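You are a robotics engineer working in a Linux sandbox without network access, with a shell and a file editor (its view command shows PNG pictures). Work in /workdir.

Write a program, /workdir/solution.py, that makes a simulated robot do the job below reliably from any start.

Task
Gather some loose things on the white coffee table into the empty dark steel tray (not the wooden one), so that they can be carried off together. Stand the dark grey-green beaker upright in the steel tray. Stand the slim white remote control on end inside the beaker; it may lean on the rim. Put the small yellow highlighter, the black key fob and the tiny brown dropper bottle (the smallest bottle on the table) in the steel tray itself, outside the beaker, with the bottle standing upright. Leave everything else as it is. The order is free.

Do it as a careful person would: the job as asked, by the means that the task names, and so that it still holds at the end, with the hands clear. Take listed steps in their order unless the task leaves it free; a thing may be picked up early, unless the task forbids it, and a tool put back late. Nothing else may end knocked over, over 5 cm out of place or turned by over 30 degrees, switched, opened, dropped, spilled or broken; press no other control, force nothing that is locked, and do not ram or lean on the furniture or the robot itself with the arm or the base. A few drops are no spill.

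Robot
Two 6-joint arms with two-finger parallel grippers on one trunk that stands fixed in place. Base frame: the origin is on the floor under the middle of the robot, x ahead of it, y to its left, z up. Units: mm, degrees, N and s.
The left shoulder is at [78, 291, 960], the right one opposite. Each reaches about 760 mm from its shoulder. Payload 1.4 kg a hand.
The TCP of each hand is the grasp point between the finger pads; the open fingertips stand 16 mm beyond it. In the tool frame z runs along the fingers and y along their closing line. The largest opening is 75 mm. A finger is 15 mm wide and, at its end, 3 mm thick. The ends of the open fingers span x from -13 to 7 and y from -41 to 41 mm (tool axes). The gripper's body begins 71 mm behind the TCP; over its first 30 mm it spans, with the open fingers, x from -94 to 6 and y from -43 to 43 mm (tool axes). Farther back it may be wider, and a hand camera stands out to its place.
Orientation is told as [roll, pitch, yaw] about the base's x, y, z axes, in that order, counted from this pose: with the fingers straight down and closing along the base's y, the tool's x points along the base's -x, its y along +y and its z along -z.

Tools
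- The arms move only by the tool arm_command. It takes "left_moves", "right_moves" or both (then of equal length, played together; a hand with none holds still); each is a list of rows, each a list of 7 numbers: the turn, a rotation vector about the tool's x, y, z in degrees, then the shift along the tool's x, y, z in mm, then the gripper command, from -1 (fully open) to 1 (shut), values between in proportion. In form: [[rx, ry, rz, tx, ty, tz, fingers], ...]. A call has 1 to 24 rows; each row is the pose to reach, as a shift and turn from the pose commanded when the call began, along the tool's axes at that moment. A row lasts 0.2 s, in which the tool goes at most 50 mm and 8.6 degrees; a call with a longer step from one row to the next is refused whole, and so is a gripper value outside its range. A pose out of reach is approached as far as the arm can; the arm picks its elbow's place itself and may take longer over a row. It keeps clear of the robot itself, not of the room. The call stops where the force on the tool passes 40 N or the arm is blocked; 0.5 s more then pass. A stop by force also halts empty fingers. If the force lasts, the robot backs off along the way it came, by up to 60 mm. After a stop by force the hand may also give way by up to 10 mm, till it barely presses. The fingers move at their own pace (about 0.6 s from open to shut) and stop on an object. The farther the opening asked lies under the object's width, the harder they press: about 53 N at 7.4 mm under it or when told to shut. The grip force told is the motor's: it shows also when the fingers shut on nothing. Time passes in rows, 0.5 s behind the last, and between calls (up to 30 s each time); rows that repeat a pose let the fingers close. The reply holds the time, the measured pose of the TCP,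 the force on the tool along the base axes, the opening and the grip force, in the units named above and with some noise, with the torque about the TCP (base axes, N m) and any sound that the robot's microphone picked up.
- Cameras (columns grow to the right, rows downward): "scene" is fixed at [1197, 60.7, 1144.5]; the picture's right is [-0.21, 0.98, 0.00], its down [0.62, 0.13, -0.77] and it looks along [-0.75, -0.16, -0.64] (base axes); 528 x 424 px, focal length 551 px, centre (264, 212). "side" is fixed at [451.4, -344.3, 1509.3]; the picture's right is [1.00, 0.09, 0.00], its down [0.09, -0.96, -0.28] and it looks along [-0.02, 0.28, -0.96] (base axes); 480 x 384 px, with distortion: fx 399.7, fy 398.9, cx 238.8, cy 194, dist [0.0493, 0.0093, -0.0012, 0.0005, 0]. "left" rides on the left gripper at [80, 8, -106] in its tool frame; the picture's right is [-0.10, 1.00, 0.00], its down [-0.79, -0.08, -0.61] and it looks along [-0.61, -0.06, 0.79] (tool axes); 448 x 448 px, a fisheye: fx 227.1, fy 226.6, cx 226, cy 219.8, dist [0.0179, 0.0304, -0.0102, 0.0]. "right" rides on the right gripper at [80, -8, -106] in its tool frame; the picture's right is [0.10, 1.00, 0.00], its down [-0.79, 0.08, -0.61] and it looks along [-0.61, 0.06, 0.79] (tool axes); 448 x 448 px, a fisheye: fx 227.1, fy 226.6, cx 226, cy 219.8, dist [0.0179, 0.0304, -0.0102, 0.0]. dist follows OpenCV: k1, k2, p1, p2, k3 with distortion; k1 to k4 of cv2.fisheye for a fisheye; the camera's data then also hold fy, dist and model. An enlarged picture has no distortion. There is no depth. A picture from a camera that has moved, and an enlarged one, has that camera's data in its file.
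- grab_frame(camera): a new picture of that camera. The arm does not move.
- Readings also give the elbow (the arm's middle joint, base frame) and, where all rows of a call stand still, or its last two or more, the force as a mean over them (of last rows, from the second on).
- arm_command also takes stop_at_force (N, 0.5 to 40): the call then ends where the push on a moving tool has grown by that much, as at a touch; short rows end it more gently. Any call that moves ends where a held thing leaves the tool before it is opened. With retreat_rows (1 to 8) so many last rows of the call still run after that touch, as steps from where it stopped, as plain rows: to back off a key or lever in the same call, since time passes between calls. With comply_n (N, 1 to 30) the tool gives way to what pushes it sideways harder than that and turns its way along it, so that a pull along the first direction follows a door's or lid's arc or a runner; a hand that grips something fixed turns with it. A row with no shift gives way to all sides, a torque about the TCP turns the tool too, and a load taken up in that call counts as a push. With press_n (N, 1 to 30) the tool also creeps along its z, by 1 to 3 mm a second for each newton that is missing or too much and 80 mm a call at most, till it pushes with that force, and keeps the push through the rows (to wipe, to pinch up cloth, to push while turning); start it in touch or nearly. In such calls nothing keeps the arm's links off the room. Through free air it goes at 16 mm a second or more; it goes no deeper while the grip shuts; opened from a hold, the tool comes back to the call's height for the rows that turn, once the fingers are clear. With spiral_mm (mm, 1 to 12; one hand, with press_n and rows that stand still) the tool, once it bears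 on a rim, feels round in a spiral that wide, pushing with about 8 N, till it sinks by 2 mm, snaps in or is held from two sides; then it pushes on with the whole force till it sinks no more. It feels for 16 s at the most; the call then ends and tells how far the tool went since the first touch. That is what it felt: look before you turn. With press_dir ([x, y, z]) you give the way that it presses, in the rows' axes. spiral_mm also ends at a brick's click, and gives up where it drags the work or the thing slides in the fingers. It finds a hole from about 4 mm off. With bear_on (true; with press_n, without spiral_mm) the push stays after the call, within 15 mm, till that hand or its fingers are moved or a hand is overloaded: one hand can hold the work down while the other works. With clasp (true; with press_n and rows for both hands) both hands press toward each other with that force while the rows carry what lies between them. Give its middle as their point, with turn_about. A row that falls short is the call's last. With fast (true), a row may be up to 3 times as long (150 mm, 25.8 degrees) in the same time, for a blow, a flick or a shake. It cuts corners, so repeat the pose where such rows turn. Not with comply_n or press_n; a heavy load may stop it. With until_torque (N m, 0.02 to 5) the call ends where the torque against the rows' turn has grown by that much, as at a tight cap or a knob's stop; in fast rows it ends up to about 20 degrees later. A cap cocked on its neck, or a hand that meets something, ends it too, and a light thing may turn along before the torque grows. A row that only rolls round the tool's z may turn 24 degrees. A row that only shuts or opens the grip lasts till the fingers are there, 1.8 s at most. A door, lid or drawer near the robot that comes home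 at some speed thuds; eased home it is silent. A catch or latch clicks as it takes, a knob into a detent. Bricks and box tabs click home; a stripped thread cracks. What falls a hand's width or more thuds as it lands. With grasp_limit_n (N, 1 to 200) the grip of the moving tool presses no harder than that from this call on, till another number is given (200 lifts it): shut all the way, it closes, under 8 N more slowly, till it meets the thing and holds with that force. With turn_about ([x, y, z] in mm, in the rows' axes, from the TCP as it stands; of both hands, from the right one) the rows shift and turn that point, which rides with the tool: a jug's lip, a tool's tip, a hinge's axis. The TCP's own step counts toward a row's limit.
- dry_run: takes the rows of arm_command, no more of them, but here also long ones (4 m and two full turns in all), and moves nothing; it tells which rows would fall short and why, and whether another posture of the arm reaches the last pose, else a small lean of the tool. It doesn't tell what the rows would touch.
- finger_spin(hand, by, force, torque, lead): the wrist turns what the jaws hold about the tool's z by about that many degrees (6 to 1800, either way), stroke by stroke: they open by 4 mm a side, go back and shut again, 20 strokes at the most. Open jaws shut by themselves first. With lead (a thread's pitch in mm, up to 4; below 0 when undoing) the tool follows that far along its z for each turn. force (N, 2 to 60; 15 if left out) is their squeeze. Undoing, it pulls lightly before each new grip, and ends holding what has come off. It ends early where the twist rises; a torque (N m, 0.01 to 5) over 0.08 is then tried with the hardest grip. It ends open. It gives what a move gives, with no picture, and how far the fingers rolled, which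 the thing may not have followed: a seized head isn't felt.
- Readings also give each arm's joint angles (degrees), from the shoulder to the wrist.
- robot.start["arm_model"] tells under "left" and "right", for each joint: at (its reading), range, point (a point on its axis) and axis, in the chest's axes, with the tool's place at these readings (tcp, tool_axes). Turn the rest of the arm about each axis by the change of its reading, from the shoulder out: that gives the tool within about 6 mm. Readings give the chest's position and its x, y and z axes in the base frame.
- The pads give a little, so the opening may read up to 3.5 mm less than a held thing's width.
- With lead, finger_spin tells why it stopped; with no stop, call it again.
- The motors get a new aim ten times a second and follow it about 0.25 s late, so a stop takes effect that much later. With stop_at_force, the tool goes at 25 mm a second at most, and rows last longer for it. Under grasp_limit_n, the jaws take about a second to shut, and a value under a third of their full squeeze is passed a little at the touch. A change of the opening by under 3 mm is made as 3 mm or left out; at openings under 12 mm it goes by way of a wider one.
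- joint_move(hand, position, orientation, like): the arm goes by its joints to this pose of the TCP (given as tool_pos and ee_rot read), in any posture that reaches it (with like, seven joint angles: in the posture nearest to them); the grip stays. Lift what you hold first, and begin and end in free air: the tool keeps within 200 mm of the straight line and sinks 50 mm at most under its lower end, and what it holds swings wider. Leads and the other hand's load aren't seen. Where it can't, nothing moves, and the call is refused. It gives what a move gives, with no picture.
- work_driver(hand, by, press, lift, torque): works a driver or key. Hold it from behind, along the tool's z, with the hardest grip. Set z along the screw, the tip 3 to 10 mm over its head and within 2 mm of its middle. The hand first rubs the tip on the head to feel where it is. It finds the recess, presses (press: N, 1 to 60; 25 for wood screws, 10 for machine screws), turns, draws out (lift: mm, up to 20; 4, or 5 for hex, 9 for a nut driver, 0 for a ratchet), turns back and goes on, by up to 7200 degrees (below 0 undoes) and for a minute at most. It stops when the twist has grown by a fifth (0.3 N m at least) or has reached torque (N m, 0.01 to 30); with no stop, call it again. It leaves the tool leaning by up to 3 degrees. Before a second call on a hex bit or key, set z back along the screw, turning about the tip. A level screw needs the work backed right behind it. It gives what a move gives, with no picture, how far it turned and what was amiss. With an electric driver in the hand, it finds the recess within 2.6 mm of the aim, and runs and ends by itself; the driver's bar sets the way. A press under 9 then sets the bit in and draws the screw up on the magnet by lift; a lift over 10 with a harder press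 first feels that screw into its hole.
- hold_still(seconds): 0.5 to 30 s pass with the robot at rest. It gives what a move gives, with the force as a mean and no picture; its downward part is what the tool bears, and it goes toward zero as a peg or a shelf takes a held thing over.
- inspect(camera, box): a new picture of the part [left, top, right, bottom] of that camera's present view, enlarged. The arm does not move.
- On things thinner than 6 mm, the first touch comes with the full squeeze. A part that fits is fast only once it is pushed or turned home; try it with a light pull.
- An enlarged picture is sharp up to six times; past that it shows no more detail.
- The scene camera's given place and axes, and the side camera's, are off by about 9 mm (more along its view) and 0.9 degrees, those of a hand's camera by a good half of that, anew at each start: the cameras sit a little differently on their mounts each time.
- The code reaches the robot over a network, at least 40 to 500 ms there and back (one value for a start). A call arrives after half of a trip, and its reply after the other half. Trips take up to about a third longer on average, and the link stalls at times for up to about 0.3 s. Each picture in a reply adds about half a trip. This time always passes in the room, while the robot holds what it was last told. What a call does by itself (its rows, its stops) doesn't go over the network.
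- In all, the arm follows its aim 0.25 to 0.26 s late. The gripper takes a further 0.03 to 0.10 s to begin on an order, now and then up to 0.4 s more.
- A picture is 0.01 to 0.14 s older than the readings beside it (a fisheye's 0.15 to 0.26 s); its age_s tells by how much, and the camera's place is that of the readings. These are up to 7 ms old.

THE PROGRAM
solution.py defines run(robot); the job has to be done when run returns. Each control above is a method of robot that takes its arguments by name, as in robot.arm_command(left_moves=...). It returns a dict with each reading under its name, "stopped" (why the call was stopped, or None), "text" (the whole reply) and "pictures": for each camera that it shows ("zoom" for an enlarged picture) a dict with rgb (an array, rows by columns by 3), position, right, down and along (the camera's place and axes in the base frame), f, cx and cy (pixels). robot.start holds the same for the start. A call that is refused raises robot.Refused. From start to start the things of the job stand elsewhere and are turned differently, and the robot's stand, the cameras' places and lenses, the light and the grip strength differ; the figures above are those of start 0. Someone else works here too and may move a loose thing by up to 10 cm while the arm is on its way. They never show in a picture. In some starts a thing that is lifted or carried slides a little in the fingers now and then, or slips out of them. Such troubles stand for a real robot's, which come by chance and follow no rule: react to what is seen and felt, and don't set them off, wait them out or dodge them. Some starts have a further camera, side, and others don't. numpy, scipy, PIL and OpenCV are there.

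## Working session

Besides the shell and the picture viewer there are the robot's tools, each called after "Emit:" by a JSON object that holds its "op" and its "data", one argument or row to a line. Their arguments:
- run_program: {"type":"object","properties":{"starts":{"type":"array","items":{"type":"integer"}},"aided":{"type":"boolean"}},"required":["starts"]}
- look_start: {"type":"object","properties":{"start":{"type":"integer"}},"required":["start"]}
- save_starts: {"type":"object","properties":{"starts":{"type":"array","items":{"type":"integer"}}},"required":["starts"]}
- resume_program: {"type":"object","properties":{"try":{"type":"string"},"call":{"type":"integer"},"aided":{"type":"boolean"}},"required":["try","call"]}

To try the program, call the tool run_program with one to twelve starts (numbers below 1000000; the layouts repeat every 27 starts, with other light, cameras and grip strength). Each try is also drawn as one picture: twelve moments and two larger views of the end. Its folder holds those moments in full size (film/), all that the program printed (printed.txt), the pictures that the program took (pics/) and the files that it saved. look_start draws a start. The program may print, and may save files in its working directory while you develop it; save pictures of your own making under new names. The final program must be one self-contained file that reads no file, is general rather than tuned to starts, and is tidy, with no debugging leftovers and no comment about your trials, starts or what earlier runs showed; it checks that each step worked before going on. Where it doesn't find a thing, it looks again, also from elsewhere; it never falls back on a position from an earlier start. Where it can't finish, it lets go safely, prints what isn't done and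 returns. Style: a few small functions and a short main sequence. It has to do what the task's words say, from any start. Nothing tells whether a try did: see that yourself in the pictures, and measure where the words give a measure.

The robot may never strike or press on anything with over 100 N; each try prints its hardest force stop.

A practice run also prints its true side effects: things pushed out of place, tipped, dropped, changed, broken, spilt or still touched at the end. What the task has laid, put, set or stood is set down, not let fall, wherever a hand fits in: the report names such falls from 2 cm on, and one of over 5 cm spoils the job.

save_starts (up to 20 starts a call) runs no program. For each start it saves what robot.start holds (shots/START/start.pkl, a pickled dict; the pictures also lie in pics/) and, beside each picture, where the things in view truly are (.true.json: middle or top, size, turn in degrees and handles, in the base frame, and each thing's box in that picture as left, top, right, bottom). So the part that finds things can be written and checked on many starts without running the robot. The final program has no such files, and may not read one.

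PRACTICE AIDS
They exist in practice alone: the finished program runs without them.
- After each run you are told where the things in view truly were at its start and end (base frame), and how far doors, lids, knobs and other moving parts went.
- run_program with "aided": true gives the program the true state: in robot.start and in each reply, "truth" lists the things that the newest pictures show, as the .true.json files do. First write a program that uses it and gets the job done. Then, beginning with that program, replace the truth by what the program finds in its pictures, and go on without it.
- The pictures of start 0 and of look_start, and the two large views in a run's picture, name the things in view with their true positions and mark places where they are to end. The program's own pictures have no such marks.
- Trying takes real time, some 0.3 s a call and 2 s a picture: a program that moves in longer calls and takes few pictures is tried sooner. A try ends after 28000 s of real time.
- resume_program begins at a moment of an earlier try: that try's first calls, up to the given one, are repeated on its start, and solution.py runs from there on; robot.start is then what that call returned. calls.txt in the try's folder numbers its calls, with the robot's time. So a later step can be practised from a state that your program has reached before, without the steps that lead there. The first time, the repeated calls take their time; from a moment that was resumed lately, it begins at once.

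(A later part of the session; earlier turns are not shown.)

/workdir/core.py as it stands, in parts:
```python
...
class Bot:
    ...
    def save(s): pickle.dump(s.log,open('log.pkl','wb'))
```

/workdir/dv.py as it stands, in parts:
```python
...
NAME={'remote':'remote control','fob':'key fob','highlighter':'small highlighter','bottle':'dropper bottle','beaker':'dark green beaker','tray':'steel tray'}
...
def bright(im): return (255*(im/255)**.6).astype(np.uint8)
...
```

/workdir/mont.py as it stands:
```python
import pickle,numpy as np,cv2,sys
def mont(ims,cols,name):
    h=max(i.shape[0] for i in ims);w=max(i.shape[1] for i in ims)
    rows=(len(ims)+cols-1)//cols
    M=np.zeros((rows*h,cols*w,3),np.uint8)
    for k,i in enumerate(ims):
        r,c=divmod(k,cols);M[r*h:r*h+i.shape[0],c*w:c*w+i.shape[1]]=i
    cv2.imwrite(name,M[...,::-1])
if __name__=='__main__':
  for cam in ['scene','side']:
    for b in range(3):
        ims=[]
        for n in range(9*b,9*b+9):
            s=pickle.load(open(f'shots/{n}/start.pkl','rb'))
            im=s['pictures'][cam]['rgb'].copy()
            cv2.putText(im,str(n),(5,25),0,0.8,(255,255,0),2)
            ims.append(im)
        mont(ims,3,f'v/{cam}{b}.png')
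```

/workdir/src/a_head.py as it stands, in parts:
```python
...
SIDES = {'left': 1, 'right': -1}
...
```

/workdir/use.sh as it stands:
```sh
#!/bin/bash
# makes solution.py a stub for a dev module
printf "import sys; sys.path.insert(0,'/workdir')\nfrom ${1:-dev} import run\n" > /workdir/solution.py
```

View /workdir/runs/030_start207/film.png

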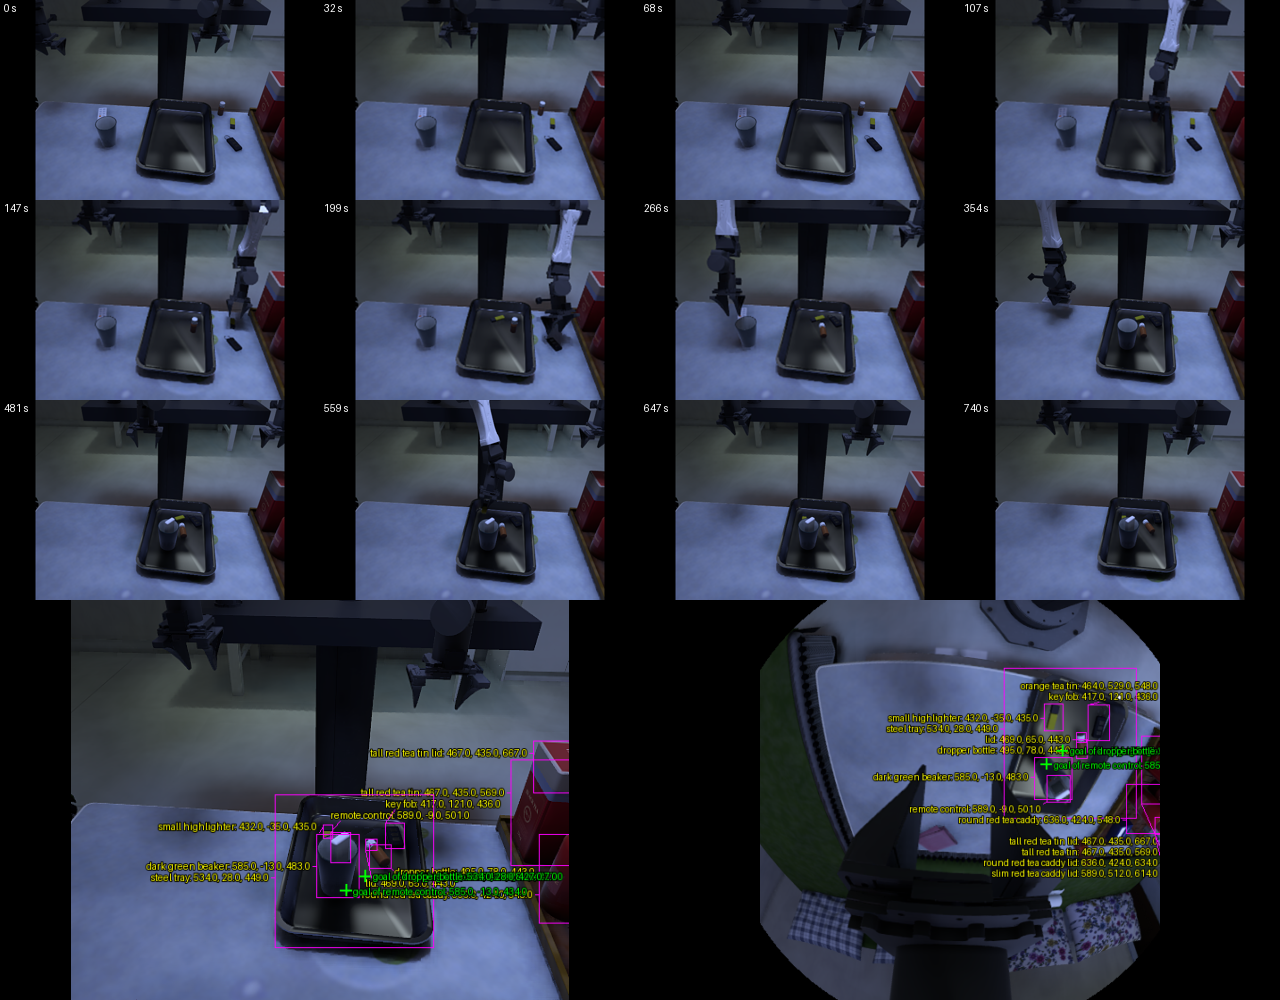

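```bash
cd /workdir; ls runs/030_start207/pics | grep -v json | tr '\n' ' '; cat rp.py
```

```text
000_left.png 000_right.png 000_scene.png 000_side.png 001_scene.png 003_zoom.png 006_zoom.png 013_right.png 014_scene.png 016_zoom.png 019_zoom.png 022_zoom.png 024_zoom.png 027_zoom.png 029_zoom.png 032_zoom.png 034_zoom.png 043_left.png 044_scene.png 046_zoom.png 049_zoom.png 051_zoom.png 056_zoom.png 071_zoom.png 076_scene.png 078_zoom.png 101_zoom.png 107_zoom.png 124_scene.png 140_zoom.png 148_zoom.png 170_scene.png 193_zoom.png 200_zoom.png 214_zoom.png 218_scene.png 220_zoom.png 239_zoom.png 245_zoom.png 264_zoom.png 267_scene.png 269_zoom.png 291_zoom.png 295_zoom.png 310_zoom.png 314_zoom.png 317_zoom.png 322_zoom.png 324_zoom.png 364_right.png 365_scene.png 367_zoom.png 369_zoom.png 371_zoom.png 373_zoom.png 375_zoom.png 377_zoom.png 379_zoom.png 381_zoom.png 384_zoom.png 389_zoom.png 414_scene.png 435_zoom.png 445_zoom.png 468_zoom.png 476_left.png 477_scene.png 479_zoom.png 481_zoom.png 483_zoom.png 485_zoom.png 487_zoom.png 492_zoom.png 512_zoom.png 517_left.png 518_scene.png 520_zoom.png 522_zoom.png 524_zoom.png 526_zoom.png 528_zoom.png 530_zoom.png 532_zoom.png 534_zoom.png # raw pictures of a run
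from dv import *
import json
from PIL import Image
def raw(path):
    j=json.load(open(path.replace('.png','.json'))); j['rgb']=np.array(Image.open(path).convert('RGB')); return j
if __name__=='__main__':
    run=sys.argv[1]; ims=[]
    for a in sys.argv[2:]:
        for f in sorted(glob.glob(f'runs/{run}*/pics/{a}_*.png')):
            im=bright(np.array(Image.open(f).convert('RGB')))
            if 'scene' not in f: im=im[::-1,::-1]
            im=cv2.resize(im,(448,448)); cv2.putText(im,os.path.basename(f),(2,16),0,.6,(255,255,0),1); ims.append(im)
    mont(ims,min(3,len(ims)),'v/a.jpg')
```

```bash
cd /workdir && python3 - <<'E'
from rp import *
ims=[]
for a in '101 148 170 193 200 214 218 239 267 389 414 435 445 468 492 512 517 534'.split():
    f=glob.glob(f'runs/030_start207/pics/{a}_*.png')[0]; im=bright(np.array(Image.open(f).convert('RGB')))
    im=im[150:400,210:460] if 'scene' in f else im[::-1,::-1]
    im=cv2.resize(im,(266,266),interpolation=cv2.INTER_AREA); cv2.putText(im,a,(2,16),0,.6,(255,255,0),1); ims.append(im)
mont(ims,6,'v/a.jpg')
E
```

```text
(no output)
```

View /workdir/v/a.jpg

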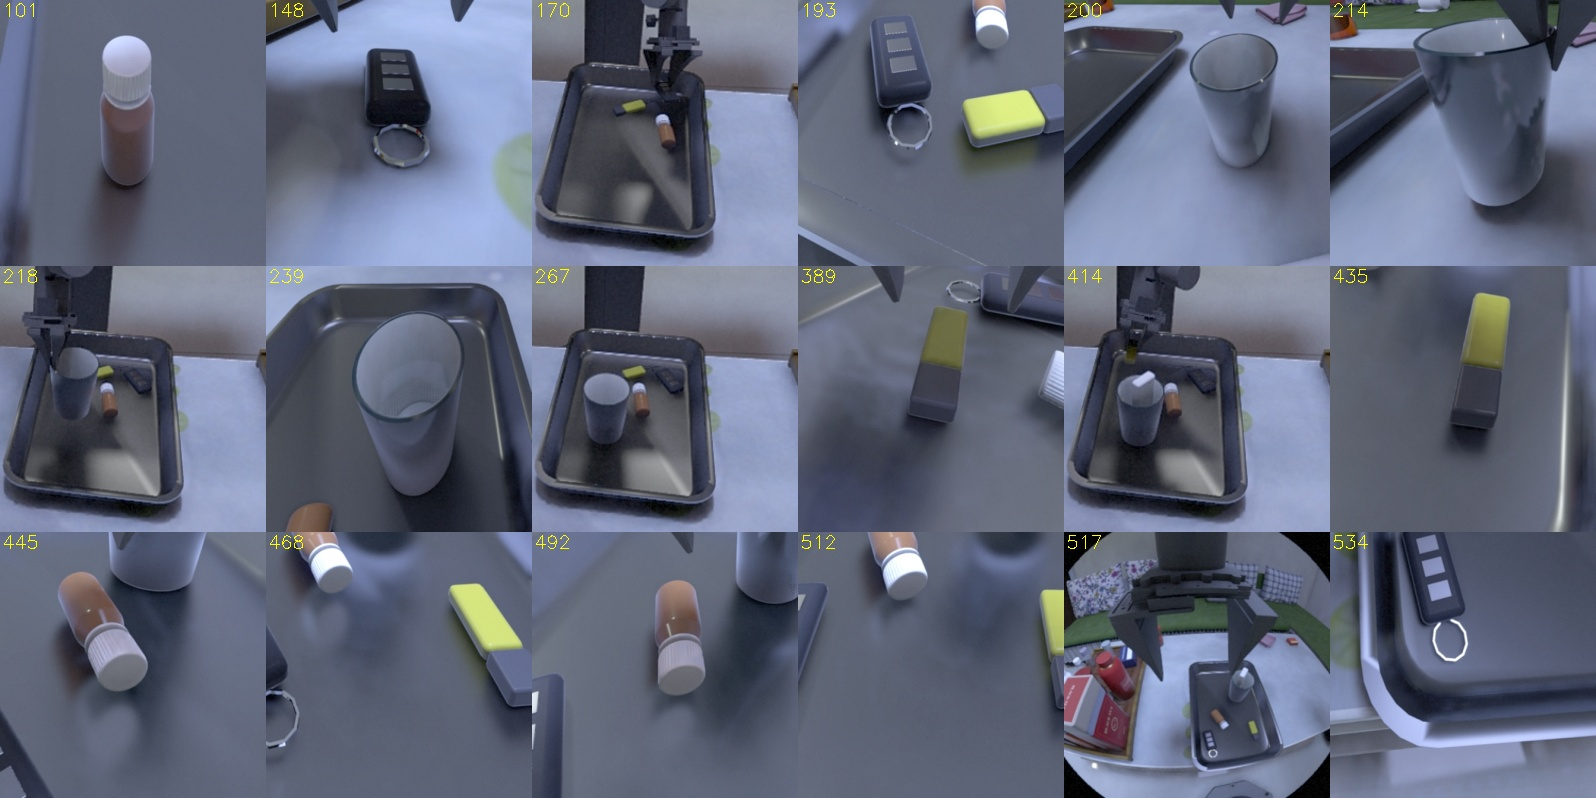

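```bash
cd /workdir && awk '$1>=128 && $1<=160 {printf "%s %s %s; ", $1,$2,$4}' runs/030_start207/calls.txt; echo; grep -n grab_frame runs/030_start207/calls.txt | head -8; ./use.sh
```

```text
128 202.8 arm_command; 129 203.9 arm_command; 130 205.0 arm_command; 131 206.1 arm_command; 132 207.1 arm_command; 133 208.1 arm_command; 134 209.2 arm_command; 135 210.2 arm_command; 136 211.4 arm_command; 137 213.1 arm_command; 138 216.9 arm_command; 139 218.2 arm_command; 140 219.4 arm_command; 141 220.7 arm_command; 142 222.3 arm_command; 143 222.6 grab_frame; 144 225.9 arm_command; 145 227.0 arm_command; 146 228.0 arm_command; 147 229.1 arm_command; 148 230.2 arm_command; 149 231.2 arm_command; 150 232.2 arm_command; 151 233.3 arm_command; 152 234.4 arm_command; 153 235.6 arm_command; 154 236.6 arm_command; 155 237.6 arm_command; 156 238.7 arm_command; 157 239.7 arm_command; 158 240.7 arm_command; 159 241.8 arm_command; 160 243.0 arm_command; 
1:1 0.2 s grab_frame
10:10 16.4 s grab_frame
11:11 21.3 s grab_frame
34:34 64.0 s grab_frame
35:35 68.1 s grab_frame
61:61 108.7 s grab_frame
102:102 163.6 s grab_frame
143:143 222.6 s grab_frame
```

Emit:
{"op": "run_program", "data": {
  "starts": [207,200],
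  "aided": true
}}

```text
start 207: the program ran to its end; ended at 523 s after 371 calls; force stops 0; side effects: none; picture: runs/031_start207/film.png
truly, at the start (base frame, mm): dark green beaker middle [588.0, -259.0, 479.0], turned 170.0 degrees; steel tray top [547.0, 28.0, 427.0], turned 85.0 degrees; remote control middle [444.0, -325.0, 433.0], turned 11.0 degrees; tea cup top [588.0, -259.0, 430.0], turned 170.0 degrees; small highlighter middle [450.0, 284.0, 431.0], turned -12.0 degrees; key fob middle [568.0, 256.0, 432.0], turned -155.0 degrees; dropper bottle middle [380.0, 240.0, 459.0], turned -90.0 degrees; lid middle [380.0, 240.0, 488.0], turned -90.0 degrees; tall red tea tin lid middle [467.0, 435.0, 667.0], turned -92.0 degrees; tall red tea tin middle [467.0, 435.0, 569.0], turned -92.0 degrees; steel tray middle [547.0, 28.0, 449.0], turned 85.0 degrees; round red tea caddy lid middle [636.0, 424.0, 634.0], turned -90.0 degrees; orange tea tin lid middle [464.0, 529.0, 630.0], turned -92.0 degrees
truly, at the end (base frame, mm): dark green beaker middle [589.0, -25.0, 483.0], turned -141.0 degrees; steel tray top [547.0, 28.0, 427.0], turned 85.0 degrees; remote control middle [594.0, -25.0, 501.0], turned -8.0 degrees; tea cup top [589.0, -25.0, 434.0], turned -141.0 degrees; small highlighter middle [433.0, 28.0, 435.0], turned -65.0 degrees; key fob middle [463.0, 82.0, 436.0], turned 135.0 degrees; dropper bottle middle [517.0, 95.0, 463.0], turned -99.0 degrees; tall red tea tin lid middle [467.0, 435.0, 667.0], turned -92.0 degrees; orange tea tin lid middle [464.0, 529.0, 630.0], turned -92.0 degrees; tall red tea tin middle [467.0, 435.0, 569.0], turned -92.0 degrees; round red tea caddy lid middle [636.0, 424.0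, 634.0], turned -90.0 degrees; slim red tea caddy lid middle [589.0, 512.0, 614.0], turned -90.0 degrees; orange tea tin middle [464.0, 529.0, 548.0], turned -92.0 degrees; round red tea caddy middle [636.0, 424.0, 548.0], turned -90.0 degrees; slim red tea caddy middle [589.0, 512.0, 537.0], turned -90.0 degrees; lid middle [517.0, 95.0, 492.0], turned -99.0 degrees
Everything is in the tray.

start 200: the program ran to its end; ended at 449 s after 409 calls; force stops 0; side effects: none; picture: runs/031_start200/film.png
truly, at the start (base frame, mm): dark green beaker middle [667.0, -262.0, 479.0], turned -143.0 degrees; steel tray top [540.0, 10.0, 427.0], turned -90.0 degrees; remote control middle [422.0, -292.0, 433.0], turned -172.0 degrees; tea cup top [667.0, -262.0, 430.0], turned -143.0 degrees; small highlighter middle [439.0, 172.0, 431.0], turned 8.0 degrees; key fob middle [592.0, 233.0, 432.0], turned -149.0 degrees; dropper bottle middle [380.0, 240.0, 459.0], turned -90.0 degrees; lid middle [380.0, 240.0, 488.0], turned -90.0 degrees; tall red tea tin lid middle [467.0, 435.0, 667.0], turned -92.0 degrees; tall red tea tin middle [467.0, 435.0, 569.0], turned -92.0 degrees; steel tray middle [540.0, 10.0, 449.0], turned -90.0 degrees; round red tea caddy lid middle [636.0, 424.0, 634.0], turned -90.0 degrees; orange tea tin lid middle [464.0, 529.0, 630.0], turned -92.0 degrees; round red tea caddy middle [636.0, 424.0, 548.0], turned -90.0 degrees; slim red tea caddy lid middle [589.0, 512.0, 614.0], turned -90.0 degrees; orange tea tin middle [464.0, 529.0, 548.0], turned -92.0 degrees
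truly, at the end (base frame, mm): dark green beaker middle [634.0, -39.0, 483.0], turned -93.0 degrees; steel tray top [539.0, 13.0, 427.0], turned -90.0 degrees; remote control middle [638.0, -38.0, 501.0], turned 8.0 degrees; tea cup top [634.0, -39.0, 434.0], turned -93.0 degrees; small highlighter middle [417.0, 16.0, 435.0], turned -79.0 degrees; key fob middle [519.0, -7.0, 436.0], turned 179.0 degrees; dropper bottle middle [531.0, 76.0, 463.0], turned -89.0 degrees; tall red tea tin lid middle [467.0, 435.0, 667.0], turned -92.0 degrees; orange tea tin lid middle [464.0, 529.0, 630.0], turned -92.0 degrees; tall red tea tin middle [467.0, 435.0, 569.0], turned -92.0 degrees; round red tea caddy lid middle [636.0, 424.0, 634.0], turned -90.0 degrees; slim red tea caddy lid middle [589.0, 512.0, 614.0], turned -90.0 degrees; orange tea tin middle [464.0, 529.0, 548.0], turned -92.0 degrees; lid middle [531.0, 76.0, 492.0], turned -89.0 degrees; round red tea caddy middle [636.0, 424.0, 548.0], turned -90.0 degrees; slim red tea caddy middle [589.0, 512.0, 537.0], turned -90.0 degrees
the highlighter did not come to rest as it should
Everything is in the tray.
```

```bash
cd /workdir && cat > probe.py <<'E'
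from dv import *
def run(robot):
    r=robot.start; f=open('out.txt','w')
    for s in SIDES: print(s,r[s+'_tool_pos'],r[s+'_ee_rot'],r[s+'_opening'],r[s+'_contact_force'],file=f)
    a=robot.inspect(camera='scene',box=[220,150,440,370]); b=robot.grab_frame(camera='left')
    for t in b.get('truth',[]):
        if t['name'] in NAME.values() and 'centre' in t: print(t['name'],t['centre'],t['yaw'],t['foot_top_z'],file=f)
    mont([cv2.resize(bright(a['pictures']['zoom']['rgb']),(448,448)),bright(b['pictures']['left']['rgb'])[::-1,::-1]],2,'probe.jpg')
E
./use.sh probe
```

```text
(no output)
```

Emit:
{"op": "resume_program", "data": {
  "try": "030_start207",
  "call": 137,
  "aided": true
}}

```text
start 207: the program ran to its end; ended at 214 s after 2 calls; force stops 0; side effects: key fob is still touched; picture: runs/032_start207/film.png
truly, at the start (base frame, mm): dark green beaker middle [588.0, -259.0, 479.0], turned 170.0 degrees; steel tray top [547.0, 28.0, 427.0], turned 85.0 degrees; remote control middle [444.0, -325.0, 433.0], turned 11.0 degrees; tea cup top [588.0, -259.0, 430.0], turned 170.0 degrees; small highlighter middle [450.0, 284.0, 431.0], turned -12.0 degrees; key fob middle [568.0, 256.0, 432.0], turned -155.0 degrees; dropper bottle middle [380.0, 240.0, 459.0], turned -90.0 degrees; lid middle [380.0, 240.0, 488.0], turned -90.0 degrees; tall red tea tin lid middle [467.0, 435.0, 667.0], turned -92.0 degrees; tall red tea tin middle [467.0, 435.0, 569.0], turned -92.0 degrees; steel tray middle [547.0, 28.0, 449.0], turned 85.0 degrees; round red tea caddy lid middle [636.0, 424.0, 634.0], turned -90.0 degrees; orange tea tin lid middle [464.0, 529.0, 630.0], turned -92.0 degrees
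truly, at the end (base frame, mm): dark green beaker middle [588.0, -259.0, 479.0], turned 170.0 degrees; steel tray top [547.0, 28.0, 427.0], turned 85.0 degrees; remote control middle [444.0, -325.0, 433.0], turned 11.0 degrees; tea cup top [588.0, -259.0, 430.0], turned 170.0 degrees; small highlighter middle [435.0, 30.0, 435.0], turned -65.0 degrees; key fob middle [552.0, 257.0, 452.0], turned -155.0 degrees; dropper bottle middle [508.0, 97.0, 463.0], turned -99.0 degrees; lid middle [508.0, 97.0, 492.0], turned -99.0 degrees; round red tea caddy middle [636.0, 424.0, 548.0], turned -90.0 degrees; tall red tea tin middle [467.0, 435.0, 569.0], turned -92.0 degrees; steel tray middle [547.0, 28.0, 449.0], turned 85.0 degrees; round red tea caddy lid middle [636.0, 424.0, 634.0], turned -90.0 degrees; slim red tea caddy middle [589.0, 512.0, 537.0], turned -90.0 degrees; tall red tea tin lid middle [467.0, 435.0, 667.0], turned -92.0 degrees; orange tea tin middle [464.0, 529.0, 548.0], turned -92.0 degrees; slim red tea caddy lid middle [589.0, 512.0, 614.0], turned -90.0 degrees
```

Emit:
{"op": "resume_program", "data": {
  "try": "030_start207",
  "call": 138,
  "aided": true
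}}

```text
start 207: the program ran to its end; ended at 218 s after 2 calls; force stops 0; side effects: key fob is still touched; picture: runs/033_start207/film.png
truly, at the start (base frame, mm): dark green beaker middle [588.0, -259.0, 479.0], turned 170.0 degrees; steel tray top [547.0, 28.0, 427.0], turned 85.0 degrees; remote control middle [444.0, -325.0, 433.0], turned 11.0 degrees; tea cup top [588.0, -259.0, 430.0], turned 170.0 degrees; small highlighter middle [450.0, 284.0, 431.0], turned -12.0 degrees; key fob middle [568.0, 256.0, 432.0], turned -155.0 degrees; dropper bottle middle [380.0, 240.0, 459.0], turned -90.0 degrees; lid middle [380.0, 240.0, 488.0], turned -90.0 degrees; tall red tea tin lid middle [467.0, 435.0, 667.0], turned -92.0 degrees; tall red tea tin middle [467.0, 435.0, 569.0], turned -92.0 degrees; steel tray middle [547.0, 28.0, 449.0], turned 85.0 degrees; round red tea caddy lid middle [636.0, 424.0, 634.0], turned -90.0 degrees; orange tea tin lid middle [464.0, 529.0, 630.0], turned -92.0 degrees
truly, at the end (base frame, mm): dark green beaker middle [588.0, -259.0, 479.0], turned 170.0 degrees; steel tray top [547.0, 28.0, 427.0], turned 85.0 degrees; remote control middle [444.0, -325.0, 433.0], turned 11.0 degrees; tea cup top [588.0, -259.0, 430.0], turned 170.0 degrees; small highlighter middle [435.0, 30.0, 435.0], turned -65.0 degrees; key fob middle [460.0, 86.0, 506.0], turned -164.0 degrees; dropper bottle middle [514.0, 96.0, 463.0], turned -99.0 degrees; lid middle [514.0, 96.0, 492.0], turned -99.0 degrees; steel tray middle [547.0, 28.0, 449.0], turned 85.0 degrees; tall red tea tin middle [467.0, 435.0, 569.0], turned -92.0 degrees; tall red tea tin lid middle [467.0, 435.0, 667.0], turned -92.0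 degrees; round red tea caddy middle [636.0, 424.0, 548.0], turned -90.0 degrees; round red tea caddy lid middle [636.0, 424.0, 634.0], turned -90.0 degrees; orange tea tin middle [464.0, 529.0, 548.0], turned -92.0 degrees
```

```bash
cd /workdir && cat runs/03[23]*/out.txt; python3 -c "
from PIL import Image;import glob
f=sorted(glob.glob('runs/03[23]*/probe.jpg'));im=Image.new('RGB',(896,896))
for i,x in enumerate(f): im.paste(Image.open(x),(0,448*i))
im.save('v/a.jpg')"
```

```text
left [537.5, 251.6, 448.1] [-4.8, -28.1, 25.9] 34.4 [-2.1, 0.3, -1.5]
right [393.5, -286.8, 827.8] [-0.3, -2.8, -0.4] 75.0 [0.1, -0.4, -1.0]
dark green beaker [588.0, -259.0, 479.0] 170.0 [425.0, 533.0]
remote control [444.0, -325.0, 433.0] 11.0 [425.0, 442.0]
small highlighter [435.0, 30.0, 435.0] -65.0 [429.0, 441.0]
key fob [552.0, 257.0, 452.0] -155.0 [443.0, 461.0]
dropper bottle [508.0, 97.0, 463.0] -99.0 [429.0, 497.0]
steel tray [547.0, 28.0, 449.0] 85.0 [425.0, 473.0]
left [443.7, 90.6, 503.5] [-9.1, -31.0, 18.6] 34.3 [-2.8, 1.9, 7.8]
right [393.5, -286.8, 827.8] [-0.3, -2.8, -0.5] 75.0 [-0.1, -0.4, -1.0]
dark green beaker [588.0, -259.0, 479.0] 170.0 [425.0, 533.0]
remote control [444.0, -325.0, 433.0] 11.0 [425.0, 442.0]
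small highlighter [435.0, 30.0, 435.0] -65.0 [429.0, 441.0]
key fob [460.0, 86.0, 506.0] -164.0 [496.0, 517.0]
dropper bottle [514.0, 96.0, 463.0] -99.0 [429.0, 497.0]
steel tray [547.0, 28.0, 449.0] 85.0 [425.0, 473.0]
```

View /workdir/v/a.jpg

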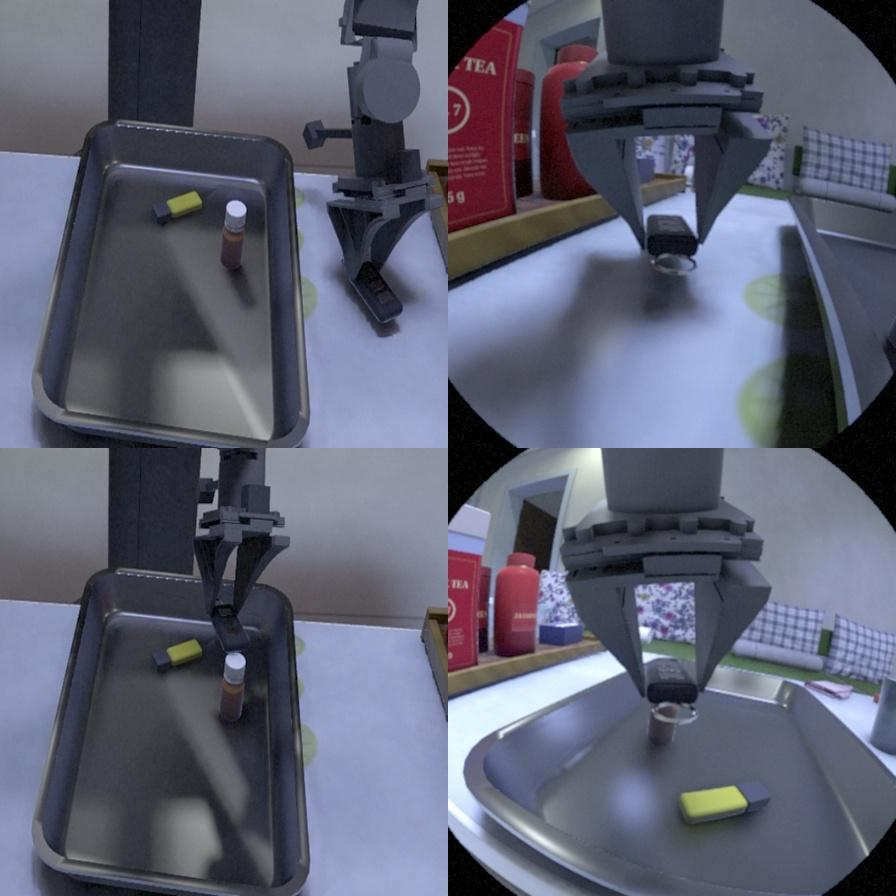

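```bash
cd /workdir
ls runs/030_start200/pics | grep -v json | sed 's/.png//;s/_zoom//' | tr '\n' ' '
```

```text
000_left 000_right 000_scene 000_side 001_scene 003 006 016_right 017_scene 019 022 025 027 034_left 035_scene 037 040 042 048 061 065_scene 067 094 100 106_left 107_scene 109 111 113 118 122 130 145 151 171_scene 186 193 216_left 217_scene 219 221 223 229 242_scene 259 264_left 265_scene 267 269 271 273 280_right 281_scene 283 285 287 293_left 294_scene 296 298 300 309_right 310_scene 312 314 320_left 321_scene 323 325 331_right 332_scene 334 336 338 343 356 361_scene 363 387 392 410 412_scene 414 435 439 456 460 462 468 470 509_right 510_scene 512 514 516 518 520 522 524 526 532_left 533_scene 535 537 539 545_right 546_scene 548 550 552 559_left 560_scene 562 564 566 573_right 574_scene 576 578 584_left 585_scene 587 589 
```

```bash
cd /workdir && ls && wc -l src/*.py
```

```text
__pycache__
build.sh
core.py
dev.py
dv.py
ed.py
gt.py
lg.sh
mont.py
osc.py
pics
probe.py
r1.py
rp.py
rq.py
runs
sh.py
shots
solution.py
src
start0
t1.py
t10.py
t11.py
t12.py
t13.py
t14.py
t15.py
t16.py
t17.py
t18.py
t19.py
t2.py
t20.py
t21.py
t22.py
t23.py
t24.py
t25.py
t26.py
t27.py
t28.py
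t29.py
t3.py
t30.py
t31.py
t32.py
t33.py
t34.py
t35.py
t36.py
t37.py
t38.py
t39.py
t4.py
t5.py
t6.py
t7.py
t8.py
t9.py
t_vis.py
top.py
tr.py
use.sh
v
vis.py
x1.py
  102 src/a_head.py
   63 src/b_models.py
  156 src/c_vision.py
   31 src/d_arm.py
  115 src/e_hand.py
  310 src/f_plan.py
  180 src/g_see.py
  197 src/h_act.py
   47 src/i_main.py
 1201 total
```

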